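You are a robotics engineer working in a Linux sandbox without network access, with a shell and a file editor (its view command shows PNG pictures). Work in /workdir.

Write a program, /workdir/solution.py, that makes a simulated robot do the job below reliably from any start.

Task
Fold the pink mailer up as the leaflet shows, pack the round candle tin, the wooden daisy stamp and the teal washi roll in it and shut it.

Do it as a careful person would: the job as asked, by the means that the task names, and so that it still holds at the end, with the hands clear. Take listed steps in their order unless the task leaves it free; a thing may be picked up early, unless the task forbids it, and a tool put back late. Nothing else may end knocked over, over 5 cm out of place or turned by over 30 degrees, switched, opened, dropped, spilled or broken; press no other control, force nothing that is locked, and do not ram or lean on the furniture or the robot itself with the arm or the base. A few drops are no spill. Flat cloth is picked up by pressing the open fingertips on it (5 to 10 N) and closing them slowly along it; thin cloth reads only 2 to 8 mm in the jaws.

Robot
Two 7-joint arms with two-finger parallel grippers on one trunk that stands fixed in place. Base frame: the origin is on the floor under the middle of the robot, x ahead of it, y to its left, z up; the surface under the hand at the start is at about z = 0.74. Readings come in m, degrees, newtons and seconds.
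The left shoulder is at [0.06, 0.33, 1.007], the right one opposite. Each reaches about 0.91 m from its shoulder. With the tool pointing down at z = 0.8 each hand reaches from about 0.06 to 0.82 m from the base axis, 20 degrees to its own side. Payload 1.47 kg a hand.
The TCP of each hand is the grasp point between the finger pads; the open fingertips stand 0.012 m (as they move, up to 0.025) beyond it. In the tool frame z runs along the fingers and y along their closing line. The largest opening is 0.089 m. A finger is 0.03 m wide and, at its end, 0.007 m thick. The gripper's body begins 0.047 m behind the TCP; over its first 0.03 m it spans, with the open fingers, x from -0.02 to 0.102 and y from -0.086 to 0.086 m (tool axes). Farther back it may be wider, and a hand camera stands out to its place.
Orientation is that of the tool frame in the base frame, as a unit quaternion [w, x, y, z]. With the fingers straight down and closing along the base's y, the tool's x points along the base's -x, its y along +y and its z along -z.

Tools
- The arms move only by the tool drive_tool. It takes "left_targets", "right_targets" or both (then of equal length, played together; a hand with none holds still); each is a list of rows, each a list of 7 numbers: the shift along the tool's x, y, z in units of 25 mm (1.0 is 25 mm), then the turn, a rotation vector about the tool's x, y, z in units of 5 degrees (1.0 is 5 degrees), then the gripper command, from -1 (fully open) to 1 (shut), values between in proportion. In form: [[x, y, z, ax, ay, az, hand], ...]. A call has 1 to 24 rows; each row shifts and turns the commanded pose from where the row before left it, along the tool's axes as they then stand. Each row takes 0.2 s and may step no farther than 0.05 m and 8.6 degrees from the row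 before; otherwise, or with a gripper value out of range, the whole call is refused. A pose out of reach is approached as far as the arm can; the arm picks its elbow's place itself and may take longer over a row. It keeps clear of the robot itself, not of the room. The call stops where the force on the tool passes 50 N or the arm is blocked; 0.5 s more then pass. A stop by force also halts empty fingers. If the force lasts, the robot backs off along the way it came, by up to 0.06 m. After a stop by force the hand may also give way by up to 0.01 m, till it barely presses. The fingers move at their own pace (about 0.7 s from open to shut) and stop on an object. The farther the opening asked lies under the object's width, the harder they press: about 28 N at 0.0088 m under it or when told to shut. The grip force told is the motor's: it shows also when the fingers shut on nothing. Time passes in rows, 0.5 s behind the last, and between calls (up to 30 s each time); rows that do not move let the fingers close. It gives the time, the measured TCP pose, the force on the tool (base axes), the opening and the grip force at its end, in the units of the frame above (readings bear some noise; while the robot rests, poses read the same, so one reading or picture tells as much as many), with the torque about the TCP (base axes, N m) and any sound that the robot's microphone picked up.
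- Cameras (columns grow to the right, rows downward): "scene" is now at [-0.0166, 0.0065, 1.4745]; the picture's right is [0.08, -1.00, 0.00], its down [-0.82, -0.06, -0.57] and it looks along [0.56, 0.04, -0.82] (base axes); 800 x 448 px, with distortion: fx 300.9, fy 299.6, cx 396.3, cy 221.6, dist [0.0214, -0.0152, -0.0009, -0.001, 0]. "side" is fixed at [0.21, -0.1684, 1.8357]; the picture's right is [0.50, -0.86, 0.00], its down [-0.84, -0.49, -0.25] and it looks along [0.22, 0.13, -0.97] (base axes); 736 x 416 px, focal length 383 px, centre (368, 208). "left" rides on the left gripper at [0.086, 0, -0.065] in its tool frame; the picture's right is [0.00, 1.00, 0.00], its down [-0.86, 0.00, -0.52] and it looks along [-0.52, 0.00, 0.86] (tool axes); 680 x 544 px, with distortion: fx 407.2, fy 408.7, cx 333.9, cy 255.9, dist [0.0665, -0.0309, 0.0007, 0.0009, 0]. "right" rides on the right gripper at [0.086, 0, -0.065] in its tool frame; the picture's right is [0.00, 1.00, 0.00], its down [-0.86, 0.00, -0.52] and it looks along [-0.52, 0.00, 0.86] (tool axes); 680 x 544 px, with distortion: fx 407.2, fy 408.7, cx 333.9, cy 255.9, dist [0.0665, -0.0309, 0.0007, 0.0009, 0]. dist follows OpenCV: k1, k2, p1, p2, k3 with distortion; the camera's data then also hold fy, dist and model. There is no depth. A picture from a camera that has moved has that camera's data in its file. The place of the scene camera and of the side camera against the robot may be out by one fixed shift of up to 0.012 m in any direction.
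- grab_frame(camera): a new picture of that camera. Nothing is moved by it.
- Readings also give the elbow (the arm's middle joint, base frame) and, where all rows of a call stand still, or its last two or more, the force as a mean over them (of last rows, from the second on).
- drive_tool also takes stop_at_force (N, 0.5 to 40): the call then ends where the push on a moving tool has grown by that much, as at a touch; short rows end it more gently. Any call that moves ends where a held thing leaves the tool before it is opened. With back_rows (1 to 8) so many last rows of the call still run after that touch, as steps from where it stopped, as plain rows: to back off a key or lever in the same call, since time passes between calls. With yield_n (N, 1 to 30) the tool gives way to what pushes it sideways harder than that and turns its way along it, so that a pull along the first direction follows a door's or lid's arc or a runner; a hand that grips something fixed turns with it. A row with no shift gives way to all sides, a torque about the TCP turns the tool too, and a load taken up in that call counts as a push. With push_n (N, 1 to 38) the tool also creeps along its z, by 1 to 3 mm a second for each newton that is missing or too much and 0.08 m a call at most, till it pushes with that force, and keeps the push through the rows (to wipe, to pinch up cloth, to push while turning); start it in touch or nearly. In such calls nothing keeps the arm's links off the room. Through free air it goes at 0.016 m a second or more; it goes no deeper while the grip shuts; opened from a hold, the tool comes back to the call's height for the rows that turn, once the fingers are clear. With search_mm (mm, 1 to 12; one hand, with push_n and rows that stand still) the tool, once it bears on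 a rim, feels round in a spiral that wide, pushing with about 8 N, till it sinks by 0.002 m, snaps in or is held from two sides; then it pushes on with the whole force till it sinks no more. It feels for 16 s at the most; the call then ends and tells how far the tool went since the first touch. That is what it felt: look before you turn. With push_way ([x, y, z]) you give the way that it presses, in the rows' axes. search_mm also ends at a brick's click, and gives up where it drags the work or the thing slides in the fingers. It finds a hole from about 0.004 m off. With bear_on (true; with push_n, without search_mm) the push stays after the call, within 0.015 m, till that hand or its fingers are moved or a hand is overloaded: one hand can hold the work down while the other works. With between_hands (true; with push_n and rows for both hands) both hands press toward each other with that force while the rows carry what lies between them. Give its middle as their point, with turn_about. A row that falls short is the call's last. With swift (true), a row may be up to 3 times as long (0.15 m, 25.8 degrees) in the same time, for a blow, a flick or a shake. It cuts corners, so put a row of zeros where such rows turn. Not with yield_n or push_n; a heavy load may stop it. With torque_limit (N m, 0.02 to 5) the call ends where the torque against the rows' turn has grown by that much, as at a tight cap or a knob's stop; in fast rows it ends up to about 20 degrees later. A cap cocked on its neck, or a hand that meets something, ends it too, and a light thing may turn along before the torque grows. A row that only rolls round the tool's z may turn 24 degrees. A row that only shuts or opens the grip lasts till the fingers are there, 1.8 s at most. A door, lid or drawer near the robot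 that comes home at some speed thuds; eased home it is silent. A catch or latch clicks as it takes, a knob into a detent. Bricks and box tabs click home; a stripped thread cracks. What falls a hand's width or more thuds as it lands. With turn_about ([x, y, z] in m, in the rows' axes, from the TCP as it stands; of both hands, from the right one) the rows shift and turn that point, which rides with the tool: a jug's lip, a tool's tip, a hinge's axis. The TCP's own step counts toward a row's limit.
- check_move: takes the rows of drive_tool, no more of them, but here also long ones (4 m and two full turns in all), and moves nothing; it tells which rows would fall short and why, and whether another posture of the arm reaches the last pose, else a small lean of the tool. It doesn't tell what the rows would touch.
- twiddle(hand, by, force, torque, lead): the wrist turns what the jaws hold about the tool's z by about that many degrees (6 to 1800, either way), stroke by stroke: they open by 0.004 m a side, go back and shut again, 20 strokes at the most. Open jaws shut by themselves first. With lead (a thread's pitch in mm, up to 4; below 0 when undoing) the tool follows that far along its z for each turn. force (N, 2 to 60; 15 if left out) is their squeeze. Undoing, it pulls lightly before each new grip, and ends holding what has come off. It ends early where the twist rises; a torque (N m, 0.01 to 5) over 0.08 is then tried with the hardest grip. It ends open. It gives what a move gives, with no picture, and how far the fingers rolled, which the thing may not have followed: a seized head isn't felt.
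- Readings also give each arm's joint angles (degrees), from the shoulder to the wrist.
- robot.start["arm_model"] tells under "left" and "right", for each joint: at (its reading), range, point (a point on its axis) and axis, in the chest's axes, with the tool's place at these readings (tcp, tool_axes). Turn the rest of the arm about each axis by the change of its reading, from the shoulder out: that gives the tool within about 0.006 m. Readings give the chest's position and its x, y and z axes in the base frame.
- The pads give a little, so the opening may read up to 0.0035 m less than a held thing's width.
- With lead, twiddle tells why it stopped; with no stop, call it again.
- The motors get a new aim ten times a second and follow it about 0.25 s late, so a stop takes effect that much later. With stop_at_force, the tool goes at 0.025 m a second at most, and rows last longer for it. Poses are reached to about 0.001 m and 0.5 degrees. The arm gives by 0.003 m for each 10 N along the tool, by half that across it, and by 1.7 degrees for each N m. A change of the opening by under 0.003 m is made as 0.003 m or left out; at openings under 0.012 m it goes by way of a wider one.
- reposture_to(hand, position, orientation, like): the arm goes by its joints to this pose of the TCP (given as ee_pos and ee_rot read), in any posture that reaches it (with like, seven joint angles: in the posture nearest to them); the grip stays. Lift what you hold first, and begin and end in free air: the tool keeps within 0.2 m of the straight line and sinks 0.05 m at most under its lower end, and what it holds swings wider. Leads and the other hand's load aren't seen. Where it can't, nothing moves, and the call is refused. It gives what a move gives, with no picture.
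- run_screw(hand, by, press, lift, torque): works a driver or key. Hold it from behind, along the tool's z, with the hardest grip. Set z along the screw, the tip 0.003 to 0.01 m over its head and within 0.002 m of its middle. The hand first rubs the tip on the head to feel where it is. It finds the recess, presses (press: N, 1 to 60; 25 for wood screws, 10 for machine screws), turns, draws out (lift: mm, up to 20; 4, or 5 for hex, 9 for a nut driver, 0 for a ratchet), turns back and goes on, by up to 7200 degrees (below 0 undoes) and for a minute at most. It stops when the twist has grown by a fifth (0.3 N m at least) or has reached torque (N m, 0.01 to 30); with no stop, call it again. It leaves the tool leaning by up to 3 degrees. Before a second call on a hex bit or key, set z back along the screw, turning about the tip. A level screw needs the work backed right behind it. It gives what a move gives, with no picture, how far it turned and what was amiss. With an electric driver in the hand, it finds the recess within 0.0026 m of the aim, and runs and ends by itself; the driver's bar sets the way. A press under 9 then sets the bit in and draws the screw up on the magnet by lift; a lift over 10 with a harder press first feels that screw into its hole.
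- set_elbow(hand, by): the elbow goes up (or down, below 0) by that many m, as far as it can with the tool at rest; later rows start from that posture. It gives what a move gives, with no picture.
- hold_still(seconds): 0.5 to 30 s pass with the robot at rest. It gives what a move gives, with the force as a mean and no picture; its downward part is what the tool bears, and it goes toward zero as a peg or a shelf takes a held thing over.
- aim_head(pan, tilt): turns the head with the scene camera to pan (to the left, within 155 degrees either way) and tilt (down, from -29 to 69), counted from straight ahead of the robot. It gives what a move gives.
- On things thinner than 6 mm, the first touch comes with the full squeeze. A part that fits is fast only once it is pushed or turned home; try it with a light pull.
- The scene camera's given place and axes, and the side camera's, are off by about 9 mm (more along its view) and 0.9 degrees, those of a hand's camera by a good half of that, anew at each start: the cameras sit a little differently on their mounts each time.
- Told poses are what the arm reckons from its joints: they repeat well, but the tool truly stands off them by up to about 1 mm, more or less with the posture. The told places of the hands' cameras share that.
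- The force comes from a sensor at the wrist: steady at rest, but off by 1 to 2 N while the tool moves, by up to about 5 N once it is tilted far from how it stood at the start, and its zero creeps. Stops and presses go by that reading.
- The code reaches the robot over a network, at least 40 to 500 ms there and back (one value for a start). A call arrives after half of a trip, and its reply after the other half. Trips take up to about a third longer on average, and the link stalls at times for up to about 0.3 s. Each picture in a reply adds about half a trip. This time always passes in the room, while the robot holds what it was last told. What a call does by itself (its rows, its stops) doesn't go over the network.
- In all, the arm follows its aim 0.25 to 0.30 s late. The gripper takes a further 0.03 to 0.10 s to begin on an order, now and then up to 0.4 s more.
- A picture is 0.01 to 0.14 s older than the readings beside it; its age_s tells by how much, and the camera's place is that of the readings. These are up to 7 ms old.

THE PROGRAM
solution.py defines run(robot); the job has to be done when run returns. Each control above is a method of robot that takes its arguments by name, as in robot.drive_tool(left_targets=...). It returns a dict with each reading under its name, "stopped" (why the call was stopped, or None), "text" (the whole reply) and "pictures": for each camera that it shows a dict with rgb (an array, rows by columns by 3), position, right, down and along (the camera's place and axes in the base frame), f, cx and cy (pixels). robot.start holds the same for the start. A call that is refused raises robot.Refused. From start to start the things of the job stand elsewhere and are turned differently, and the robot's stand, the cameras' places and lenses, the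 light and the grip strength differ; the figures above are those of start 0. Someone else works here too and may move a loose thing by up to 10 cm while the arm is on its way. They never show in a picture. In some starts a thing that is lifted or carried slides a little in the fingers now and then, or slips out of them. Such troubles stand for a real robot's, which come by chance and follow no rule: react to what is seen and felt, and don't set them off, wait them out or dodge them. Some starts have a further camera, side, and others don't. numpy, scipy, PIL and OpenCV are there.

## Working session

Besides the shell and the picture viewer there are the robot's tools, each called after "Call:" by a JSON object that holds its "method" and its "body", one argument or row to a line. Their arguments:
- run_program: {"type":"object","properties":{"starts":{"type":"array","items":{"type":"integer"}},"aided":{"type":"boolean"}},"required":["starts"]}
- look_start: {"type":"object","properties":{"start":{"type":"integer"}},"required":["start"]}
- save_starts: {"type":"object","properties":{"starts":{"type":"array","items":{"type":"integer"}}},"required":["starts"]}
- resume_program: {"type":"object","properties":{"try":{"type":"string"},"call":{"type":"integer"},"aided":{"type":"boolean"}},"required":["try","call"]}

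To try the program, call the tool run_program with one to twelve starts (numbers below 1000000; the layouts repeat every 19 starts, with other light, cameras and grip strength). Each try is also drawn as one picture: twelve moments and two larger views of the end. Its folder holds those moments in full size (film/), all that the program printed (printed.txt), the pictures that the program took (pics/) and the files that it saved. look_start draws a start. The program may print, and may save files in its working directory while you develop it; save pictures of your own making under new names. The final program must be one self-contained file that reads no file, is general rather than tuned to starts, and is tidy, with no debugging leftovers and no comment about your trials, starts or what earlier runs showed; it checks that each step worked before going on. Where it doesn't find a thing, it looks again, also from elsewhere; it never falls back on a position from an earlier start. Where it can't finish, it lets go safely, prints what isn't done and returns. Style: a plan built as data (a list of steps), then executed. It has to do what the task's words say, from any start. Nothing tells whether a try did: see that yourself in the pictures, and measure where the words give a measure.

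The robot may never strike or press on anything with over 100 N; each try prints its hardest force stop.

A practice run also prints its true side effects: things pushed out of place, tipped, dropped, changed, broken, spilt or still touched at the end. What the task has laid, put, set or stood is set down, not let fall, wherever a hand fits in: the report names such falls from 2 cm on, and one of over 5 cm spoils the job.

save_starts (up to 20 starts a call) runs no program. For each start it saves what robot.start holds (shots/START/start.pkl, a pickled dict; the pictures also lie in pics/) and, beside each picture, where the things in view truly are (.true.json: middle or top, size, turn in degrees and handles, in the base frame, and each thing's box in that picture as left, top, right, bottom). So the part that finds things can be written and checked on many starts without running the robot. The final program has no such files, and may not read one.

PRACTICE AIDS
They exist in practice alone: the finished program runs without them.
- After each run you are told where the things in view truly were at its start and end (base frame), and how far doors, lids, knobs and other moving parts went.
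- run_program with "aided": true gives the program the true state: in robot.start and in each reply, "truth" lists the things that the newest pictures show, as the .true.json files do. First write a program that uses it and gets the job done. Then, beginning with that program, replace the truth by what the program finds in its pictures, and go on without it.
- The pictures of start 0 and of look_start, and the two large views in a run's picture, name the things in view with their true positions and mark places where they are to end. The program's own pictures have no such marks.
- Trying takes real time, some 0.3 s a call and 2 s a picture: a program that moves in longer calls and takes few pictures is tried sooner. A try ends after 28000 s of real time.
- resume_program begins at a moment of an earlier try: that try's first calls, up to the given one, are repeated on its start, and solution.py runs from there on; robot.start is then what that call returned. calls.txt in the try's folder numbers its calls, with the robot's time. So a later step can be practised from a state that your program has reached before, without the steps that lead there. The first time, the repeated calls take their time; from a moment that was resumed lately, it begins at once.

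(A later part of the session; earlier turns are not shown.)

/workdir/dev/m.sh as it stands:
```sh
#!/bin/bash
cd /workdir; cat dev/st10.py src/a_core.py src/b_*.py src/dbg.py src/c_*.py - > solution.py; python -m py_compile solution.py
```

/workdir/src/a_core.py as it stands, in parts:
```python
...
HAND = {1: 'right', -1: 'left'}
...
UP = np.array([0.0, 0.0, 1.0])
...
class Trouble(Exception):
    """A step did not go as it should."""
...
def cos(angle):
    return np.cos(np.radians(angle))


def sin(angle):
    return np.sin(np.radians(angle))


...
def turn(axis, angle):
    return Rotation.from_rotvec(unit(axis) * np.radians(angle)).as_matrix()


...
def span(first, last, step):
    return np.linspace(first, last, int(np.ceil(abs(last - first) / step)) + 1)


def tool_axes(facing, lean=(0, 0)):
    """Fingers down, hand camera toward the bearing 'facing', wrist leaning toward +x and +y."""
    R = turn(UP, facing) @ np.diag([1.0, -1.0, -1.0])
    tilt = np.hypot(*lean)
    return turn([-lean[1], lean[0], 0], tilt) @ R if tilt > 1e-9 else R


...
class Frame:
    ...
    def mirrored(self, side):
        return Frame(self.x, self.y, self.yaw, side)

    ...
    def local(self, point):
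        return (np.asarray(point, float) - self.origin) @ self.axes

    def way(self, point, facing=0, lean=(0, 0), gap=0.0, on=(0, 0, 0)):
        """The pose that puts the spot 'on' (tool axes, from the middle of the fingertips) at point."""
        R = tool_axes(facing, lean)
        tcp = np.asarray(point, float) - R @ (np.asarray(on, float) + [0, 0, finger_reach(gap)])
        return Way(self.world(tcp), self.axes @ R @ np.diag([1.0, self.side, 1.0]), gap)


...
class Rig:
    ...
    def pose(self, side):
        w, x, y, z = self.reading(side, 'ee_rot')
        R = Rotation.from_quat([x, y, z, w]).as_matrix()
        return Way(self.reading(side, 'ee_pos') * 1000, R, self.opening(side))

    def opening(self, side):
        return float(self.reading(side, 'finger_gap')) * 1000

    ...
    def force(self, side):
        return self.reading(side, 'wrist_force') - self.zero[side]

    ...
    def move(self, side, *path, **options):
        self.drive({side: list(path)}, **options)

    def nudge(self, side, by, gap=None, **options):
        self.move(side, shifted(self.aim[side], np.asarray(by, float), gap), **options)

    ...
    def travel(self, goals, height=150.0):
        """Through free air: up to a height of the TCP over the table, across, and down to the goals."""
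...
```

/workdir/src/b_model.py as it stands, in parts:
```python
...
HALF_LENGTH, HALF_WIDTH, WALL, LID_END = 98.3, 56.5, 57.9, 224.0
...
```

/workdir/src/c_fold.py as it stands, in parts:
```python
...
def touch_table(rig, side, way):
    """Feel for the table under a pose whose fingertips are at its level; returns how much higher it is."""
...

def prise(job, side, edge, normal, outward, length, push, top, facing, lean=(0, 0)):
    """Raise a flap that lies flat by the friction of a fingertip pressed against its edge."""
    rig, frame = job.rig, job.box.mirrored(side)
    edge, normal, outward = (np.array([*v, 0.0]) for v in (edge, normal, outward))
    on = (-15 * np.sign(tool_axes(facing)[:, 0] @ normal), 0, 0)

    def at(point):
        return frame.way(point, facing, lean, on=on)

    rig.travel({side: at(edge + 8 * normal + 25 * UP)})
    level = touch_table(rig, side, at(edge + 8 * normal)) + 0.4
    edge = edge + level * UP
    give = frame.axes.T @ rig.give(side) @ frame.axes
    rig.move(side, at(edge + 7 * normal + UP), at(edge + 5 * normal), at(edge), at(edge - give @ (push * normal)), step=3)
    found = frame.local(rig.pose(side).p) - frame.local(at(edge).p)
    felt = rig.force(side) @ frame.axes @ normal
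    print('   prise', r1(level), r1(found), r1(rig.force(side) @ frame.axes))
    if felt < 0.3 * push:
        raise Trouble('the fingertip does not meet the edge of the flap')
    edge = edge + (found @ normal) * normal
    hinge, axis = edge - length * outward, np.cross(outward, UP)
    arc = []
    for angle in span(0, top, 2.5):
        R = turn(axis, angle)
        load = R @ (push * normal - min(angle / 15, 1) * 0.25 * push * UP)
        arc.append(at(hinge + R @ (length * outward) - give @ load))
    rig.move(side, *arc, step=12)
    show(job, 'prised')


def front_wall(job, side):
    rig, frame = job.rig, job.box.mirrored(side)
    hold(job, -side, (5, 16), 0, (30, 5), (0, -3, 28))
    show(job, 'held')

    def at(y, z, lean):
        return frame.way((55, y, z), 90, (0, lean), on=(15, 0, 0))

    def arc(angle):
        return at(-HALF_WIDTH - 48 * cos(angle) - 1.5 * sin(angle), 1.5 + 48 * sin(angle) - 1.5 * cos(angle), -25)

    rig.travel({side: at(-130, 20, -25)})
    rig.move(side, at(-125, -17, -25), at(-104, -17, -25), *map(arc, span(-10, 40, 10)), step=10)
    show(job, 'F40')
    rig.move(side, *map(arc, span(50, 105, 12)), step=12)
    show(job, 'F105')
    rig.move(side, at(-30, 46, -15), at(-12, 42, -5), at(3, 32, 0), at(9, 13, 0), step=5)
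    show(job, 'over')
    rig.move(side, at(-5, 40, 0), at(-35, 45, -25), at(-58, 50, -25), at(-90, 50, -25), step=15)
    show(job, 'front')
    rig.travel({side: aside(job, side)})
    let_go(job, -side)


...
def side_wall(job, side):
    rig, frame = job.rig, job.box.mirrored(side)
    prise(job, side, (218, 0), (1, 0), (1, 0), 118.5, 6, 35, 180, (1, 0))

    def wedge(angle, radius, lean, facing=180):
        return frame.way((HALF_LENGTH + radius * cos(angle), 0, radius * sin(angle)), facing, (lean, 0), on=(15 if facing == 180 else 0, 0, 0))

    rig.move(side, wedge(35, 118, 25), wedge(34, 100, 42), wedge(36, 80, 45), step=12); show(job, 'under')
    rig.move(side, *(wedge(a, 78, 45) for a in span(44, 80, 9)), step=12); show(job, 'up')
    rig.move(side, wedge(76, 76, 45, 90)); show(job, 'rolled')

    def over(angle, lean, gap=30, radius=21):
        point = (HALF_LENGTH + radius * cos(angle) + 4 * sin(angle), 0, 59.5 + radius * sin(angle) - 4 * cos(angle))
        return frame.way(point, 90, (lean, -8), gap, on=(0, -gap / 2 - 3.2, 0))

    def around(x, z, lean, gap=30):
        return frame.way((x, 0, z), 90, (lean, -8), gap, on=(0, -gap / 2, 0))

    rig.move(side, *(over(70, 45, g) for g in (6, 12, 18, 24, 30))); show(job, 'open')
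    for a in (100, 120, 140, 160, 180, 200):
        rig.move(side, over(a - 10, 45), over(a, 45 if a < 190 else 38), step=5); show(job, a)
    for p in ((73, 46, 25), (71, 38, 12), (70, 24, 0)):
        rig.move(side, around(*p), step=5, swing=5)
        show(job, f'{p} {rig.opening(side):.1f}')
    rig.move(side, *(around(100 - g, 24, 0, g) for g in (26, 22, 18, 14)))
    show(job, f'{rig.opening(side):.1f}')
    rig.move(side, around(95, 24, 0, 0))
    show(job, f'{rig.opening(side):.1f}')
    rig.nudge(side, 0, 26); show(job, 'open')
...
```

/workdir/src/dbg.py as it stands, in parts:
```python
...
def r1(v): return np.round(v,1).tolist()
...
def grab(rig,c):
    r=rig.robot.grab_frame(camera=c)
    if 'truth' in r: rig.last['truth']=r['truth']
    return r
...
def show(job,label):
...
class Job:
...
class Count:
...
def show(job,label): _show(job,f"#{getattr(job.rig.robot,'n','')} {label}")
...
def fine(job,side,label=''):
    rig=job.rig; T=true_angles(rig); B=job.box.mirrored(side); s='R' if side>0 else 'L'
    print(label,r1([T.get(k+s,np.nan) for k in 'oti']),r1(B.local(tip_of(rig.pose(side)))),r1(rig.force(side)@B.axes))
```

Call:
{"method": "resume_program", "body": {
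  "try": "039_start10",
  "call": 88,
  "aided": true
}}

```text
start 10: the program ran to its end; ended at 248 s after 25 calls; force stops 0; side effects: wj mailer is still touched; picture: runs/045_start10/film.png
truly, at the start (base frame, m): pink mailer middle [0.484, -0.014, 0.741], turned -90.0 degrees; round candle tin middle [0.559, -0.463, 0.751], turned 125.0 degrees; pink mailer inside top [0.488, -0.014, 0.743], turned -90.0 degrees; wooden daisy stamp middle [0.558, 0.318, 0.749], turned 98.0 degrees; washi roll middle [0.74, -0.199, 0.748], turned 161.0 degrees; pink mailer left outer wall middle [0.483, 0.114, 0.741], turned to -0.0 degrees (shut 90.0, open 0.0); pink mailer left wall top middle [0.483, 0.146, 0.741], turned to 0.0 degrees (shut 90.0, open 0.0); pink mailer left front ear middle [0.399, 0.106, 0.741], turned to -0.0 degrees (shut 90.0, open 0.0); pink mailer left inner wall middle [0.483, 0.178, 0.741], turned to 0.0 degrees (shut 90.0, open 0.0); pink mailer right inner wall middle [0.485, -0.205, 0.741], turned to 0.0 degrees (shut 90.0, open 0.0); washi roll middle [0.47, 0.26, 0.748], turned 0.0 degrees; pink mailer left back ear middle [0.567, 0.106, 0.741], turned to 0.0 degrees (shut 90.0, open 0.0); pink mailer right wall top middle [0.484, -0.174, 0.741], turned to 0.0 degrees (shut 90.0, open 0.0); pink mailer right front ear middle [0.4, -0.134, 0.741], turned to -0.0 degrees (shut 90.0, open 0.0); pink mailer front wall middle [0.399, -0.014, 0.741], turned to 0.0 degrees (shut 90.0, open 0.0); pink mailer right outer wall middle [0.484, -0.141, 0.741], turned to -0.0 degrees (shut 90.0, open 0.0)
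truly, at the end (base frame, m): pink mailer middle [0.474, -0.031, 0.741], turned -92.0 degrees; round candle tin middle [0.559, -0.463, 0.751], turned 125.0 degrees; pink mailer inside top [0.478, -0.032, 0.743], turned -92.0 degrees; wooden daisy stamp middle [0.558, 0.318, 0.749], turned 98.0 degrees; washi roll middle [0.74, -0.199, 0.748], turned 161.0 degrees; pink mailer right inner wall middle [0.469, -0.223, 0.743], turned to 0.8 degrees (shut 90.0, open 0.0); pink mailer front wall middle [0.413, -0.03, 0.77], turned to 80.4 degrees (shut 90.0, open 0.0); pink mailer left outer wall middle [0.478, 0.096, 0.741], turned to 0.0 degrees (shut 90.0, open 0.0); pink mailer back wall middle [0.537, -0.033, 0.77], turned to 78.1 degrees (shut 90.0, open 0.0); pink mailer right wall top middle [0.47, -0.191, 0.742], turned to 0.7 degrees (shut 90.0, open 0.0); pink mailer left front ear middle [0.402, 0.086, 0.766], turned to -36.2 degrees (shut 90.0, open 0.0); pink mailer left back ear middle [0.551, 0.083, 0.766], turned to -28.1 degrees (shut 90.0, open 0.0); pink mailer left wall top middle [0.479, 0.128, 0.742], turned to 0.0 degrees (shut 90.0, open 0.0); pink mailer right outer wall middle [0.471, -0.159, 0.742], turned to 0.4 degrees (shut 90.0, open 0.0); pink mailer lid middle [0.58, -0.034, 0.838], turned to -31.2 degrees (shut 90.0, open 0.0); pink mailer left lid wing middle [0.584, 0.074, 0.839], turned to 0.2 degrees (shut 90.0, open 0.0)
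truly, parts that move: pink mailer left outer wall turns from 90 (shut) to 0 (open) degrees: -0 at the start, -0 to -0 on the way, 0 at the end; pink mailer left wall top turns from 90 (shut) to 0 (open) degrees: 0 at the start, 0 to 0 on the way, 0 at the end; pink mailer left front ear turns from 90 (shut) to 0 (open) degrees: -0 at the start, -36.2 to -0 on the way, -36.2 at the end; pink mailer left inner wall turns from 90 (shut) to 0 (open) degrees: 0 at the start, 0 to 0 on the way, -0 at the end; pink mailer right inner wall turns from 90 (shut) to 0 (open) degrees: 0 at the start, 0 to 6.4 on the way, 0.8 at the end; pink mailer left back ear turns from 90 (shut) to 0 (open) degrees: 0 at the start, -28.2 to 0 on the way, -28.1 at the end; pink mailer right wall top turns from 90 (shut) to 0 (open) degrees: 0 at the start, 0 to 6.4 on the way, 0.7 at the end; pink mailer right front ear turns from 90 (shut) to 0 (open) degrees: -0 at the start, -0 to 81 on the way, 81 at the end
pushed (4.9, 5.2, 0.6) [0.0, -0.0, -0.0] [233.1, -0.2, 0.1] [8.1, -1.6, 1.9]
   [1.5, 3.4, 3.2] [232.3, -0.1, 10.3] [6.9, -0.7, 0.0]
pushed (4.9, 5.2, 0) [0.3, 0.9, 1.0] [233.4, 0.0, 0.2] [8.2, 0.7, 0.0]
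   [2.8, 3.6, 3.3] [232.3, 0.1, 10.4] [7.6, 1.1, 0.2]
pushed (3, 5.2, 0.6) [0.6, 0.9, 1.0] [233.1, -0.1, 1.0] [5.2, -0.9, 0.0]
   [3.8, 2.8, 2.5] [232.6, -0.1, 11.3] [4.7, 0.5, -0.3]
pushed (4.9, 2, 0.6) [0.1, 1.0, 1.1] [233.3, -0.4, 0.2] [8.0, -0.7, -0.1]
   [2.4, 4.1, 3.8] [232.3, -0.3, 10.9] [7.5, -0.5, 0.2]
pushed (7, 5.2, 0.6) [0.5, 0.7, 0.8] [233.2, 0.4, 1.7] [11.4, 0.9, 0.0]
   [-0.0, 6.4, 6.4] [231.9, 0.5, 11.9] [10.4, 1.0, 0.9]
pushed (4.9, 5.2, 1.0) [0.5, 0.8, 0.9] [233.1, 0.2, 2.1] [7.9, 0.6, -0.3]
   [2.6, 3.8, 3.5] [232.3, 0.5, 12.2] [6.9, 0.8, -0.2]
pushed (4.9, 5.2, 1.5) [0.6, 0.8, 0.9] [232.9, -0.5, 2.5] [6.9, -0.7, -0.2]
   [2.4, 4.2, 4.0] [232.2, -0.5, 13.1] [7.6, -0.5, 0.2]
```

```bash
cd /workdir; sed -n 88,97p runs/043_start10/calls.txt | cut -c1-900; dev/m.sh <<'E'
@guarded
def run(robot):
    job=Job(Count(robot,88)); rig=job.rig; frame=job.box.mirrored(1); side=1
    for push,top in ((6,7.5),(6,7.5),(4,7.5),(4,35)):
        prise(job, side, (218, 0), (1, 0), (1, 0), 118.5, push, top, 180, (1, 0)); fine(job,1)
        rig.nudge(1,frame.axes@[15,0,0])
    fine(job,1)
E
```

```text
88 201.4 s grab_frame
89 207.1 s drive_tool
90 208.6 s drive_tool
91 209.7 s drive_tool
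92 211.1 s drive_tool
93 213.2 s drive_tool
94 216.9 s drive_tool
95 219.2 s drive_tool
96 221.8 s drive_tool
97 224.9 s drive_tool
```

Call:
{"method": "resume_program", "body": {
  "try": "039_start10",
  "call": 88,
  "aided": true
}}

```text
start 10: the program ran to its end; ended at 248 s after 25 calls; force stops 0; side effects: wj mailer is still touched; picture: runs/046_start10/film.png
truly, at the start (base frame, m): pink mailer middle [0.484, -0.014, 0.741], turned -90.0 degrees; round candle tin middle [0.559, -0.463, 0.751], turned 125.0 degrees; pink mailer inside top [0.488, -0.014, 0.743], turned -90.0 degrees; wooden daisy stamp middle [0.558, 0.318, 0.749], turned 98.0 degrees; washi roll middle [0.74, -0.199, 0.748], turned 161.0 degrees; pink mailer left outer wall middle [0.483, 0.114, 0.741], turned to -0.0 degrees (shut 90.0, open 0.0); pink mailer left wall top middle [0.483, 0.146, 0.741], turned to 0.0 degrees (shut 90.0, open 0.0); pink mailer left front ear middle [0.399, 0.106, 0.741], turned to -0.0 degrees (shut 90.0, open 0.0); pink mailer left inner wall middle [0.483, 0.178, 0.741], turned to 0.0 degrees (shut 90.0, open 0.0); pink mailer right inner wall middle [0.485, -0.205, 0.741], turned to 0.0 degrees (shut 90.0, open 0.0); washi roll middle [0.47, 0.26, 0.748], turned 0.0 degrees; pink mailer left back ear middle [0.567, 0.106, 0.741], turned to 0.0 degrees (shut 90.0, open 0.0); pink mailer right wall top middle [0.484, -0.174, 0.741], turned to 0.0 degrees (shut 90.0, open 0.0); pink mailer right front ear middle [0.4, -0.134, 0.741], turned to -0.0 degrees (shut 90.0, open 0.0); pink mailer front wall middle [0.399, -0.014, 0.741], turned to 0.0 degrees (shut 90.0, open 0.0); pink mailer right outer wall middle [0.484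, -0.141, 0.741], turned to -0.0 degrees (shut 90.0, open 0.0)
truly, at the end (base frame, m): pink mailer middle [0.474, -0.032, 0.741], turned -92.0 degrees; round candle tin middle [0.559, -0.463, 0.751], turned 125.0 degrees; pink mailer inside top [0.478, -0.032, 0.743], turned -92.0 degrees; wooden daisy stamp middle [0.558, 0.318, 0.749], turned 98.0 degrees; washi roll middle [0.74, -0.199, 0.748], turned 161.0 degrees; pink mailer front wall middle [0.413, -0.03, 0.77], turned to 80.4 degrees (shut 90.0, open 0.0); pink mailer left outer wall middle [0.478, 0.096, 0.741], turned to 0.0 degrees (shut 90.0, open 0.0); pink mailer back wall middle [0.537, -0.033, 0.77], turned to 78.1 degrees (shut 90.0, open 0.0); pink mailer right inner wall middle [0.469, -0.223, 0.747], turned to -0.6 degrees (shut 90.0, open 0.0); pink mailer left front ear middle [0.402, 0.086, 0.766], turned to -36.2 degrees (shut 90.0, open 0.0); pink mailer left back ear middle [0.551, 0.083, 0.766], turned to -28.1 degrees (shut 90.0, open 0.0); pink mailer right wall top middle [0.47, -0.191, 0.746], turned to -1.0 degrees (shut 90.0, open 0.0); pink mailer left wall top middle [0.479, 0.128, 0.742], turned to 0.0 degrees (shut 90.0, open 0.0); pink mailer right outer wall middle [0.471, -0.159, 0.744], turned to 4.1 degrees (shut 90.0, open 0.0); pink mailer lid middle [0.58, -0.035, 0.838], turned to -31.2 degrees (shut 90.0, open 0.0); pink mailer left lid wing middle [0.584, 0.074, 0.839], turned to 0.2 degrees (shut 90.0, open 0.0)
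truly, parts that move: pink mailer left outer wall turns from 90 (shut) to 0 (open) degrees: -0 at the start, -0 to -0 on the way, 0 at the end; pink mailer left wall top turns from 90 (shut) to 0 (open) degrees: 0 at the start, 0 to 0 on the way, 0 at the end; pink mailer left front ear turns from 90 (shut) to 0 (open) degrees: -0 at the start, -36.2 to -0 on the way, -36.2 at the end; pink mailer left inner wall turns from 90 (shut) to 0 (open) degrees: 0 at the start, 0 to 0 on the way, -0 at the end; pink mailer right inner wall turns from 90 (shut) to 0 (open) degrees: 0 at the start, -0.6 to 12.3 on the way, -0.6 at the end; pink mailer left back ear turns from 90 (shut) to 0 (open) degrees: 0 at the start, -28.2 to 0 on the way, -28.1 at the end; pink mailer right wall top turns from 90 (shut) to 0 (open) degrees: 0 at the start, -1 to 13.4 on the way, -1 at the end; pink mailer right front ear turns from 90 (shut) to 0 (open) degrees: -0 at the start, -0 to 81 on the way, 81 at the end
   prise 0.2 [0.5, -0.1, 0.3] [7.8, -0.8, -0.4]
#94 prised | F=80 B=78 eLF=-36 eRF=81 eLB=-28 oR=3 tR=4 iR=4 lid=-31 | ([0, 0, 1], 0.0, 0) L[-43, -2, 8][0, 0, 27] R[232, 0, 15][6, -1, 0]
 [3.2, 4.3, 4.0] [232.0, -0.1, 15.3] [5.7, -1.1, 0.2]
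   prise 0.4 [0.0, -0.4, 0.5] [7.9, -0.5, 0.0]
#100 prised |  |  L[-43, -2, 8][0, 0, 27] R[232, 0, 16][8, -1, 1]
 [2.8, 5.6, 5.3] [231.7, -0.0, 16.1] [8.1, -1.2, 0.6]
   prise 0.5 [0.3, -1.0, -0.3] [5.3, -1.6, 0.6]
#106 prised |  |  L[-43, -2, 8][0, 0, 27] R[232, -1, 14][4, -2, -1]
 [4.3, 3.4, 3.0] [232.3, -1.1, 14.3] [4.4, -1.6, -0.6]
   prise 0.2 [0.0, -0.8, 0.0] [5.0, 0.3, 0.0]
#112 prised | eRB=94 oR=23 tR=13 iR=12 |  L[-43, -2, 8][0, 0, 27] R[209, 0, 67][2, 0, 0]
 [23.1, 13.4, 12.3] [209.3, -0.4, 67.4] [2.1, 0.4, 0.1]
 [4.1, -1.0, -0.6] [223.0, -0.9, 67.9] [-0.1, 0.1, -0.3]
```

```bash
cd /workdir; python - <<'E'
s=open('src/c_fold.py').read()
a=s.index('def prise('); b=s.index('def front_wall(')
s=s[:a]+'''def prise(job, side, edge, normal, outward, length, push, facing):
    """Start a flap that lies flat on its way up, by the friction of a fingertip pressed against its edge."""
    rig, frame = job.rig, job.box.mirrored(side)
    edge, normal, outward = (np.array([*v, 0.0]) for v in (edge, normal, outward))
    on = (-15 * np.sign(tool_axes(facing)[:, 0] @ normal), 0, 0)

    def at(point, lean=1.0):
        return frame.way(point, facing, lean * normal[:2], on=on)

    rig.travel({side: at(edge + 8 * normal + 25 * UP)})
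    edge = edge + (touch_table(rig, side, at(edge + 8 * normal)) + 0.4) * UP
    give = frame.axes.T @ rig.give(side) @ frame.axes

    def arc(angle, lean=1.0):
        R = turn(np.cross(outward, UP), angle)
        return at(edge + length * (R @ outward - outward) - give @ R @ (push * normal), lean)

    for _ in range(4):
        rig.move(side, at(edge + 7 * normal + UP), at(edge + 5 * normal), at(edge), arc(0), step=3)
        found = (frame.local(rig.pose(side).p) - frame.local(at(edge).p)) @ normal
        print('   prise', r1(edge), r1(found), r1(rig.force(side) @ frame.axes))
        edge = edge + found * normal
        rig.move(side, *map(arc, span(0, 800 / length, 200 / length)))
        show(job, 'prised')
        if rig.force(side) @ frame.axes @ normal > 0.45 * push:
            return arc
        rig.move(side, at(edge + 9 * normal + 14 * UP), step=8)
    raise Trouble('the flap does not come up')


'''+s[b:]
s=s.replace("""    prise(job, side, (218, 0), (1, 0), (1, 0), 118.5, 6, 35, 180, (1, 0))
""","""    arc = prise(job, side, (218, 0), (1, 0), (1, 0), 119, 4.5, 180)
    rig.move(side, *(arc(a, (a - 6) * 2) for a in span(9, 27, 3))); show(job, 'ramp')
""")
s=s.replace("wedge(35, 118, 25), wedge(34, 100, 42), wedge(36, 80, 45)","wedge(29, 100, 45), wedge(34, 80, 45)")
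open('src/c_fold.py','w').write(s)
E
dev/m.sh <<'E'
@guarded
def run(robot):
    job=Job(Count(robot,88)); show(job,'start')
    side_wall(job,1)
E
```

```text
(no output)
```

Call:
{"method": "resume_program", "body": {
  "try": "039_start10",
  "call": 88,
  "aided": true
}}

```text
start 10: the program ran to its end; ended at 244 s after 25 calls; force stops 0; side effects: wj mailer is still touched; picture: runs/047_start10/film.png
truly, at the start (base frame, m): pink mailer middle [0.484, -0.014, 0.741], turned -90.0 degrees; round candle tin middle [0.559, -0.463, 0.751], turned 125.0 degrees; pink mailer inside top [0.488, -0.014, 0.743], turned -90.0 degrees; wooden daisy stamp middle [0.558, 0.318, 0.749], turned 98.0 degrees; washi roll middle [0.74, -0.199, 0.748], turned 161.0 degrees; pink mailer left outer wall middle [0.483, 0.114, 0.741], turned to -0.0 degrees (shut 90.0, open 0.0); pink mailer left wall top middle [0.483, 0.146, 0.741], turned to 0.0 degrees (shut 90.0, open 0.0); pink mailer left front ear middle [0.399, 0.106, 0.741], turned to -0.0 degrees (shut 90.0, open 0.0); pink mailer left inner wall middle [0.483, 0.178, 0.741], turned to 0.0 degrees (shut 90.0, open 0.0); pink mailer right inner wall middle [0.485, -0.205, 0.741], turned to 0.0 degrees (shut 90.0, open 0.0); washi roll middle [0.47, 0.26, 0.748], turned 0.0 degrees; pink mailer left back ear middle [0.567, 0.106, 0.741], turned to 0.0 degrees (shut 90.0, open 0.0); pink mailer right wall top middle [0.484, -0.174, 0.741], turned to 0.0 degrees (shut 90.0, open 0.0); pink mailer right front ear middle [0.4, -0.134, 0.741], turned to -0.0 degrees (shut 90.0, open 0.0); pink mailer front wall middle [0.399, -0.014, 0.741], turned to 0.0 degrees (shut 90.0, open 0.0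); pink mailer right outer wall middle [0.484, -0.141, 0.741], turned to -0.0 degrees (shut 90.0, open 0.0)
truly, at the end (base frame, m): pink mailer middle [0.474, -0.032, 0.741], turned -92.0 degrees; round candle tin middle [0.559, -0.463, 0.751], turned 125.0 degrees; pink mailer inside top [0.478, -0.032, 0.743], turned -92.0 degrees; wooden daisy stamp middle [0.558, 0.318, 0.749], turned 98.0 degrees; washi roll middle [0.74, -0.199, 0.748], turned 161.0 degrees; pink mailer front wall middle [0.413, -0.03, 0.77], turned to 80.4 degrees (shut 90.0, open 0.0); pink mailer left outer wall middle [0.478, 0.096, 0.741], turned to 0.0 degrees (shut 90.0, open 0.0); pink mailer right front ear middle [0.435, -0.125, 0.773], turned to 90.1 degrees (shut 90.0, open 0.0); pink mailer back wall middle [0.537, -0.033, 0.77], turned to 78.2 degrees (shut 90.0, open 0.0); pink mailer right back ear middle [0.509, -0.128, 0.774], turned to 89.9 degrees (shut 90.0, open 0.0); pink mailer left front ear middle [0.402, 0.086, 0.766], turned to -36.2 degrees (shut 90.0, open 0.0); pink mailer left back ear middle [0.551, 0.083, 0.766], turned to -28.1 degrees (shut 90.0, open 0.0); pink mailer left wall top middle [0.479, 0.128, 0.742], turned to 0.0 degrees (shut 90.0, open 0.0); pink mailer right lid wing middle [0.577, -0.143, 0.839], turned to 1.2 degrees (shut 90.0, open 0.0); pink mailer right outer wall middle [0.471, -0.159, 0.742], turned to 0.8 degrees (shut 90.0, open 0.0); pink mailer right wall top middle [0.47, -0.191, 0.742], turned to -0.1 degrees (shut 90.0, open 0.0)
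truly, parts that move: pink mailer left outer wall turns from 90 (shut) to 0 (open) degrees: -0 at the start, -0 to -0 on the way, 0 at the end; pink mailer left wall top turns from 90 (shut) to 0 (open) degrees: 0 at the start, 0 to 0 on the way, 0 at the end; pink mailer left front ear turns from 90 (shut) to 0 (open) degrees: -0 at the start, -36.2 to -0 on the way, -36.2 at the end; pink mailer left inner wall turns from 90 (shut) to 0 (open) degrees: 0 at the start, 0 to 0 on the way, -0 at the end; pink mailer right inner wall turns from 90 (shut) to 0 (open) degrees: 0 at the start, 0 to 4 on the way, 0.1 at the end; pink mailer left back ear turns from 90 (shut) to 0 (open) degrees: 0 at the start, -28.2 to 0 on the way, -28.1 at the end; pink mailer right wall top turns from 90 (shut) to 0 (open) degrees: 0 at the start, -0.1 to 4.2 on the way, -0.1 at the end; pink mailer right front ear turns from 90 (shut) to 0 (open) degrees: -0 at the start, -0 to 90.2 on the way, 90.1 at the end
#88 start | F=80 B=78 eLF=-36 eRF=81 eLB=-28 eRB=94 lid=-31 | ([0, 0, 1], 0.0, 0) L[-43, -2, 8][0, 0, 27]
   prise [218.0, 0.0, 0.3] 0.1 [6.7, -1.4, 1.4]
#94 prised | oR=3 tR=4 iR=4 |  L[-43, -2, 8][0, 0, 27] R[232, 0, 14][6, 0, 0]
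#95 ramp | oR=1 tR=-0 iR=0 |  L[-43, -2, 8][0, 0, 28] R[212, 0, 43][0, 0, 0]
#96 under |  |  L[-43, -2, 8][1, 0, 27] R[175, -1, 34][0, 0, 0]
#97 up |  |  L[-43, -2, 8][0, 0, 28] R[122, -1, 66][0, 0, 0]
#98 rolled |  |  L[-43, -2, 8][0, 0, 28] R[115, 0, 74][-1, 0, 0]
#99 open |  |  L[-43, -2, 8][0, 0, 28] R[122, 1, 65][0, 0, 0]
#100 100 |  |  L[-43, -2, 8][0, 0, 27] R[110, 1, 68][0, 0, 0]
#101 120 |  |  L[-43, -2, 8][0, 0, 27] R[104, 1, 66][0, 0, 0]
#102 140 |  |  L[-43, -2, 8][0, 0, 28] R[97, 1, 63][0, 0, 0]
#103 160 |  |  L[-43, -2, 8][0, 0, 28] R[92, 1, 57][0, 0, 0]
#104 180 | eRF=85 |  L[-43, -2, 8][1, 0, 27] R[90, 1, 50][0, 0, 0]
#105 200 |  |  L[-43, -2, 8][0, 0, 28] R[91, 0, 45][0, 0, 0]
#106 (73, 46, 25) 30.0 | eRF=87 |  L[-43, -2, 8][1, 1, 27] R[86, 0, 40][0, 0, 0]
#107 (71, 38, 12) 30.0 |  |  L[-43, -2, 8][1, 0, 27] R[85, 0, 35][0, 0, 0]
#108 (70, 24, 0) 30.0 |  |  L[-43, -2, 8][0, 0, 28] R[84, -1, 24][0, 0, 0]
#109 14.1 | eRF=89 |  L[-43, -2, 8][1, 0, 27] R[93, 0, 24][0, 0, 0]
#110 3.2 | eRB=90 |  L[-43, -2, 8][0, 0, 27] R[94, 0, 25][-1, 2, 0]
#111 open |  |  L[-43, -2, 8][0, 0, 27] R[94, 0, 23][0, 0, 0]
#113 up |  |  L[-43, -2, 8][0, 0, 28] R[94, -1, 83][0, 0, 0]
```

```bash
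cd /workdir; dev/m.sh <<'E'
@guarded
def run(robot):
    job=Job(Count(robot,88)); rig=job.rig; frame=job.box.mirrored(1); side=1
    arc=prise(job, side, (218, 0), (1, 0), (1, 0), 66, 4.0, 180); fine(job,1)
    for a in (18,24,30,36,42,50,58):
        rig.move(1,arc(a-3),arc(a)); fine(job,1,a)
    rig.nudge(1,frame.axes@[10,0,10]); fine(job,1)
E
```

```text
(no output)
```

Call:
{"method": "resume_program", "body": {
  "try": "039_start10",
  "call": 88,
  "aided": true
}}

```text
start 10: the program ran to its end; ended at 224 s after 14 calls; force stops 0; side effects: wj mailer is still touched; picture: runs/048_start10/film.png
truly, at the start (base frame, m): pink mailer middle [0.484, -0.014, 0.741], turned -90.0 degrees; round candle tin middle [0.559, -0.463, 0.751], turned 125.0 degrees; pink mailer inside top [0.488, -0.014, 0.743], turned -90.0 degrees; wooden daisy stamp middle [0.558, 0.318, 0.749], turned 98.0 degrees; washi roll middle [0.74, -0.199, 0.748], turned 161.0 degrees; pink mailer left outer wall middle [0.483, 0.114, 0.741], turned to -0.0 degrees (shut 90.0, open 0.0); pink mailer left wall top middle [0.483, 0.146, 0.741], turned to 0.0 degrees (shut 90.0, open 0.0); pink mailer left front ear middle [0.399, 0.106, 0.741], turned to -0.0 degrees (shut 90.0, open 0.0); pink mailer left inner wall middle [0.483, 0.178, 0.741], turned to 0.0 degrees (shut 90.0, open 0.0); pink mailer right inner wall middle [0.485, -0.205, 0.741], turned to 0.0 degrees (shut 90.0, open 0.0); washi roll middle [0.47, 0.26, 0.748], turned 0.0 degrees; pink mailer left back ear middle [0.567, 0.106, 0.741], turned to 0.0 degrees (shut 90.0, open 0.0); pink mailer right wall top middle [0.484, -0.174, 0.741], turned to 0.0 degrees (shut 90.0, open 0.0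); pink mailer right front ear middle [0.4, -0.134, 0.741], turned to -0.0 degrees (shut 90.0, open 0.0); pink mailer front wall middle [0.399, -0.014, 0.741], turned to 0.0 degrees (shut 90.0, open 0.0); pink mailer right outer wall middle [0.484, -0.141, 0.741], turned to -0.0 degrees (shut 90.0, open 0.0)
truly, at the end (base frame, m): pink mailer middle [0.474, -0.032, 0.741], turned -92.0 degrees; round candle tin middle [0.559, -0.463, 0.751], turned 125.0 degrees; pink mailer inside top [0.478, -0.032, 0.743], turned -92.0 degrees; wooden daisy stamp middle [0.558, 0.318, 0.749], turned 98.0 degrees; washi roll middle [0.74, -0.199, 0.748], turned 161.0 degrees; pink mailer front wall middle [0.413, -0.03, 0.77], turned to 80.4 degrees (shut 90.0, open 0.0); pink mailer right inner wall middle [0.469, -0.222, 0.752], turned to 3.4 degrees (shut 90.0, open 0.0); pink mailer left outer wall middle [0.478, 0.096, 0.741], turned to 0.0 degrees (shut 90.0, open 0.0); pink mailer back wall middle [0.537, -0.033, 0.77], turned to 78.1 degrees (shut 90.0, open 0.0); pink mailer left front ear middle [0.402, 0.086, 0.766], turned to -36.2 degrees (shut 90.0, open 0.0); pink mailer left back ear middle [0.551, 0.083, 0.766], turned to -28.1 degrees (shut 90.0, open 0.0); pink mailer right wall top middle [0.47, -0.191, 0.743], turned to 14.3 degrees (shut 90.0, open 0.0); pink mailer left wall top middle [0.479, 0.128, 0.742], turned to 0.0 degrees (shut 90.0, open 0.0); pink mailer right outer wall middle [0.47, -0.159, 0.742], turned to 0.2 degrees (shut 90.0, open 0.0); pink mailer right front ear middle [0.434, -0.129, 0.773], turned to 81.0 degrees (shut 90.0, open 0.0); pink mailer right back ear middle [0.509, -0.126, 0.774], turned to 93.8 degrees (shut 90.0, open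 0.0)
truly, parts that move: pink mailer left outer wall turns from 90 (shut) to 0 (open) degrees: -0 at the start, -0 to -0 on the way, 0 at the end; pink mailer left wall top turns from 90 (shut) to 0 (open) degrees: 0 at the start, 0 to 0 on the way, 0 at the end; pink mailer left front ear turns from 90 (shut) to 0 (open) degrees: -0 at the start, -36.2 to -0 on the way, -36.2 at the end; pink mailer left inner wall turns from 90 (shut) to 0 (open) degrees: 0 at the start, 0 to 0 on the way, -0 at the end; pink mailer right inner wall turns from 90 (shut) to 0 (open) degrees: 0 at the start, 0 to 18.3 on the way, 3.4 at the end; pink mailer left back ear turns from 90 (shut) to 0 (open) degrees: 0 at the start, -28.2 to 0 on the way, -28.1 at the end; pink mailer right wall top turns from 90 (shut) to 0 (open) degrees: 0 at the start, 0 to 35.1 on the way, 14.3 at the end; pink mailer right front ear turns from 90 (shut) to 0 (open) degrees: -0 at the start, -0 to 81 on the way, 81 at the end
   prise [218.0, 0.0, 0.3] 0.1 [5.1, -1.1, 0.5]
#94 prised | F=80 B=78 eLF=-36 eRF=81 eLB=-28 oR=3 tR=4 iR=4 lid=-31 | ([0, 0, 1], 0.0, 0) L[-43, -2, 8][0, 0, 27] R[232, 0, 14][7, 0, 0]
 [2.6, 4.1, 3.8] [232.1, -0.5, 13.5] [6.7, 0.2, 0.2]
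18 [3.8, 6.1, 5.7] [231.0, -0.4, 19.8] [6.4, -0.4, 0.6]
24 [3.0, 10.2, 9.9] [228.8, -0.4, 26.6] [6.4, 0.0, 1.0]
30 [2.3, 14.1, 13.9] [225.3, -0.4, 32.5] [6.7, -0.5, 1.2]
36 [0.9, 20.1, 16.8] [221.4, -0.4, 37.6] [5.4, -0.4, 1.3]
42 [0.7, 26.4, 17.8] [216.5, -0.4, 43.4] [4.7, -0.0, 1.6]
50 [0.1, 35.1, 18.3] [209.4, -1.0, 49.7] [3.6, -0.9, 1.4]
58 [0.2, 14.3, 3.4] [200.4, -1.1, 55.1] [0.0, -0.2, -0.3]
 [0.2, 14.3, 3.4] [210.8, -1.3, 64.4] [0.1, 0.0, -0.2]
```

```bash
cd /workdir; python - <<'E'
s=open('src/c_fold.py').read()
a=s.index("    arc = prise(job, side, (218, 0)"); b=s.index("    rig.move(side, wedge(76, 76, 45, 90))")
s=s[:a]+'''    arc = prise(job, side, (218, 0), (1, 0), (1, 0), 62, 5, 180)
    rig.move(side, *map(arc, span(16, 60, 4))); fine(job, side, 'top')

    def wedge(angle, radius, lean, facing=180):
        return frame.way((HALF_LENGTH + radius * cos(angle), 0, radius * sin(angle)), facing, (lean, 0), on=(15 if facing == 180 else 0, 0, 0))

    rig.move(side, wedge(33, 120, 1), wedge(18, 138, 12), wedge(5.5, 126, 18), step=12); fine(job, side, 'set')
    rig.move(side, wedge(6, 116, 20), wedge(10, 106, 32), wedge(16, 92, 45), wedge(26, 78, 45), step=10); fine(job, side, 'under')
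    rig.move(side, *(wedge(a, 76, 45) for a in span(35, 80, 9)), step=12); fine(job, side, 'up')
'''+s[b:]
s=s.replace("rig.move(side, over(a - 10, 45), over(a, 45 if a < 190 else 38), step=5); show(job, a)","rig.move(side, over(a - 10, 45), over(a, 45 if a < 190 else 38), step=5); show(job, a)").replace("radius=21","radius=19")
open('src/c_fold.py','w').write(s)
E
dev/m.sh <<'E'
@guarded
def run(robot):
    job=Job(Count(robot,88)); show(job,'start')
    side_wall(job,1)
E
```

```text
(no output)
```

Call:
{"method": "resume_program", "body": {
  "try": "039_start10",
  "call": 88,
  "aided": true
}}

```text
start 10: the program ran to its end; ended at 248 s after 25 calls; force stops 0; side effects: wj mailer is still touched; picture: runs/049_start10/film.png
truly, at the start (base frame, m): pink mailer middle [0.484, -0.014, 0.741], turned -90.0 degrees; round candle tin middle [0.559, -0.463, 0.751], turned 125.0 degrees; pink mailer inside top [0.488, -0.014, 0.743], turned -90.0 degrees; wooden daisy stamp middle [0.558, 0.318, 0.749], turned 98.0 degrees; washi roll middle [0.74, -0.199, 0.748], turned 161.0 degrees; pink mailer left outer wall middle [0.483, 0.114, 0.741], turned to -0.0 degrees (shut 90.0, open 0.0); pink mailer left wall top middle [0.483, 0.146, 0.741], turned to 0.0 degrees (shut 90.0, open 0.0); pink mailer left front ear middle [0.399, 0.106, 0.741], turned to -0.0 degrees (shut 90.0, open 0.0); pink mailer left inner wall middle [0.483, 0.178, 0.741], turned to 0.0 degrees (shut 90.0, open 0.0); pink mailer right inner wall middle [0.485, -0.205, 0.741], turned to 0.0 degrees (shut 90.0, open 0.0); washi roll middle [0.47, 0.26, 0.748], turned 0.0 degrees; pink mailer left back ear middle [0.567, 0.106, 0.741], turned to 0.0 degrees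 (shut 90.0, open 0.0); pink mailer right wall top middle [0.484, -0.174, 0.741], turned to 0.0 degrees (shut 90.0, open 0.0); pink mailer right front ear middle [0.4, -0.134, 0.741], turned to -0.0 degrees (shut 90.0, open 0.0); pink mailer front wall middle [0.399, -0.014, 0.741], turned to 0.0 degrees (shut 90.0, open 0.0); pink mailer right outer wall middle [0.484, -0.141, 0.741], turned to -0.0 degrees (shut 90.0, open 0.0)
truly, at the end (base frame, m): pink mailer middle [0.474, -0.033, 0.741], turned -92.0 degrees; round candle tin middle [0.559, -0.463, 0.751], turned 125.0 degrees; pink mailer inside top [0.478, -0.033, 0.743], turned -92.0 degrees; wooden daisy stamp middle [0.558, 0.318, 0.749], turned 98.0 degrees; washi roll middle [0.74, -0.199, 0.748], turned 161.0 degrees; pink mailer right inner wall middle [0.47, -0.141, 0.808], turned to 62.7 degrees (shut 90.0, open 0.0); pink mailer right wall top middle [0.469, -0.166, 0.791], turned to 36.0 degrees (shut 90.0, open 0.0); pink mailer left outer wall middle [0.478, 0.095, 0.742], turned to 0.1 degrees (shut 90.0, open 0.0); pink mailer front wall middle [0.413, -0.031, 0.77], turned to 80.6 degrees (shut 90.0, open 0.0); pink mailer right front ear middle [0.434, -0.127, 0.773], turned to 89.0 degrees (shut 90.0, open 0.0); pink mailer back wall middle [0.536, -0.035, 0.77], turned to 78.1 degrees (shut 90.0, open 0.0); pink mailer right back ear middle [0.508, -0.129, 0.774], turned to 88.7 degrees (shut 90.0, open 0.0); pink mailer right outer wall middle [0.47, -0.149, 0.765], turned to 52.7 degrees (shut 90.0, open 0.0); pink mailer left front ear middle [0.402, 0.085, 0.766], turned to -36.2 degrees (shut 90.0, open 0.0); pink mailer left back ear middle [0.551, 0.082, 0.766], turned to -27.9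 degrees (shut 90.0, open 0.0); pink mailer left wall top middle [0.479, 0.127, 0.742], turned to 0.0 degrees (shut 90.0, open 0.0)
truly, parts that move: pink mailer left outer wall turns from 90 (shut) to 0 (open) degrees: -0 at the start, -0 to 0.1 on the way, 0.1 at the end; pink mailer left wall top turns from 90 (shut) to 0 (open) degrees: 0 at the start, 0 to 0 on the way, 0 at the end; pink mailer left front ear turns from 90 (shut) to 0 (open) degrees: -0 at the start, -36.2 to -0 on the way, -36.2 at the end; pink mailer left inner wall turns from 90 (shut) to 0 (open) degrees: 0 at the start, 0 to 0 on the way, -0 at the end; pink mailer right inner wall turns from 90 (shut) to 0 (open) degrees: 0 at the start, 0 to 111.9 on the way, 62.7 at the end; pink mailer left back ear turns from 90 (shut) to 0 (open) degrees: 0 at the start, -28.2 to 0 on the way, -27.9 at the end; pink mailer right wall top turns from 90 (shut) to 0 (open) degrees: 0 at the start, 0 to 70.5 on the way, 36 at the end; pink mailer right front ear turns from 90 (shut) to 0 (open) degrees: -0 at the start, -0 to 111 on the way, 89 at the end
#88 start | F=80 B=78 eLF=-36 eRF=81 eLB=-28 eRB=94 lid=-31 | ([0, 0, 1], 0.0, 0) L[-43, -2, 8][0, 0, 27]
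   prise [218.0, 0.0, 0.2] 0.6 [6.6, -1.4, 1.4]
#94 prised | oR=3 tR=4 iR=4 |  L[-43, -2, 8][0, 0, 28] R[232, 0, 14][6, 0, 0]
top [-0.0, 41.3, 18.4] [203.8, -0.4, 53.0] [4.5, 0.4, 3.5]
set [0.0, 15.2, 3.2] [237.6, -0.1, 7.2] [0.0, -0.1, 0.2]
under [15.4, 29.0, 9.3] [180.4, 0.2, 23.9] [2.8, 0.4, -0.6]
up [71.8, 26.5, 8.8] [122.3, -0.4, 65.4] [1.6, 0.5, 0.6]
#99 rolled | eRF=86 oR=72 tR=23 iR=8 |  L[-43, -2, 8][0, 0, 28] R[117, 0, 74][1, 0, 0]
#100 open | oR=78 |  L[-43, -2, 8][0, 0, 27] R[121, 1, 64][1, 0, 0]
#101 100 | eRF=88 oR=84 |  L[-43, -2, 8][0, 0, 27] R[112, 1, 67][1, 0, 0]
#102 120 | oR=90 |  L[-43, -2, 8][0, 0, 27] R[104, 0, 66][1, 0, 1]
#103 140 | eRF=101 eRB=98 oR=92 tR=30 |  L[-43, -2, 8][1, 0, 27] R[99, 1, 63][2, 0, 2]
#104 160 | eRF=108 eRB=105 tR=43 iR=12 |  L[-43, -2, 8][0, 0, 27] R[95, 1, 59][2, 0, 5]
#105 180 | tR=68 |  L[-43, -2, 8][0, 0, 27] R[91, 1, 53][1, -1, 6]
#106 200 | eRF=111 tR=70 iR=20 |  L[-43, -2, 8][1, 1, 26] R[92, 1, 52][2, -3, 13]
#107 (73, 46, 25) 34.4 | tR=65 iR=38 |  L[-43, -2, 8][1, 1, 26] R[83, 2, 54][2, -7, 28]
#108 (71, 38, 12) 35.7 | eRF=93 eRB=94 tR=55 iR=96 |  L[-43, -2, 8][0, 1, 27] R[84, 3, 45][3, -4, 22]
#109 (70, 24, 0) 39.7 | eRF=90 eRB=90 oR=90 iR=103 |  L[-43, -2, 8][1, 0, 27] R[85, 4, 35][5, 1, 22]
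#110 38.9 | iR=109 |  L[-43, -2, 8][1, 0, 27] R[85, 4, 34][-6, 3, 15]
#111 38.4 | iR=110 |  L[-43, -2, 8][1, 0, 27] R[85, 4, 35][-8, 3, 17]
#112 open | B=80 iR=112 |  L[-43, -2, 8][0, 0, 27] R[85, 4, 35][1, 1, 0]
TROUBLE a move fell short: stopped in row 2 (right hand): the held thing left the tool; the commanded pose is now the measured one
```

```bash
cd /workdir; python - <<'E'
s=open('src/c_fold.py').read()
a=s.index("    def over(angle")
s=s[:a]+'''    def over(angle, lean, back=0.0, gap=30, radius=19):
        point = (HALF_LENGTH + back + radius * cos(angle) + 4 * sin(angle), 0, 59.5 + radius * sin(angle) - 4 * cos(angle))
        return frame.way(point, 90, (lean, -8), gap, on=(0, -gap / 2 - 3.2, 0))

    def around(x, z, lean, gap=30):
        return frame.way((x, 0, z), 90, (lean, -8), gap, on=(0, gap / 2, 0))

    rig.move(side, *(over(70, 45, 0, g) for g in (6, 12, 18, 24, 30)), *(over(a, 45) for a in span(85, 160, 15)), step=5); show(job, 160)
    for a, back in ((162, 4), (175, 5), (190, 4)):
        rig.move(side, over(a, 45, back), step=5); show(job, a)
    for p in ((102, 37, 35), (102, 35, 22), (101, 31, 12), (100, 24, 0)):
        rig.move(side, around(*p), step=5, swing=5)
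        show(job, f'{p} {rig.opening(side):.1f}')
    rig.move(side, *(around(100, 24, 0, g) for g in (26, 22, 18, 14)))
    show(job, f'{rig.opening(side):.1f}')
    rig.move(side, around(95, 24, 0, 0))
    show(job, f'{rig.opening(side):.1f}')
    rig.nudge(side, 0, 26); show(job, 'open')
    rig.nudge(side, 60 * UP); grab(rig, HAND[side]); show(job, 'up')
'''
open('src/c_fold.py','w').write(s)
E
dev/m.sh <<'E'
@guarded
def run(robot):
    job=Job(Count(robot,88)); show(job,'start')
    side_wall(job,1)
E
```

```text
(no output)
```

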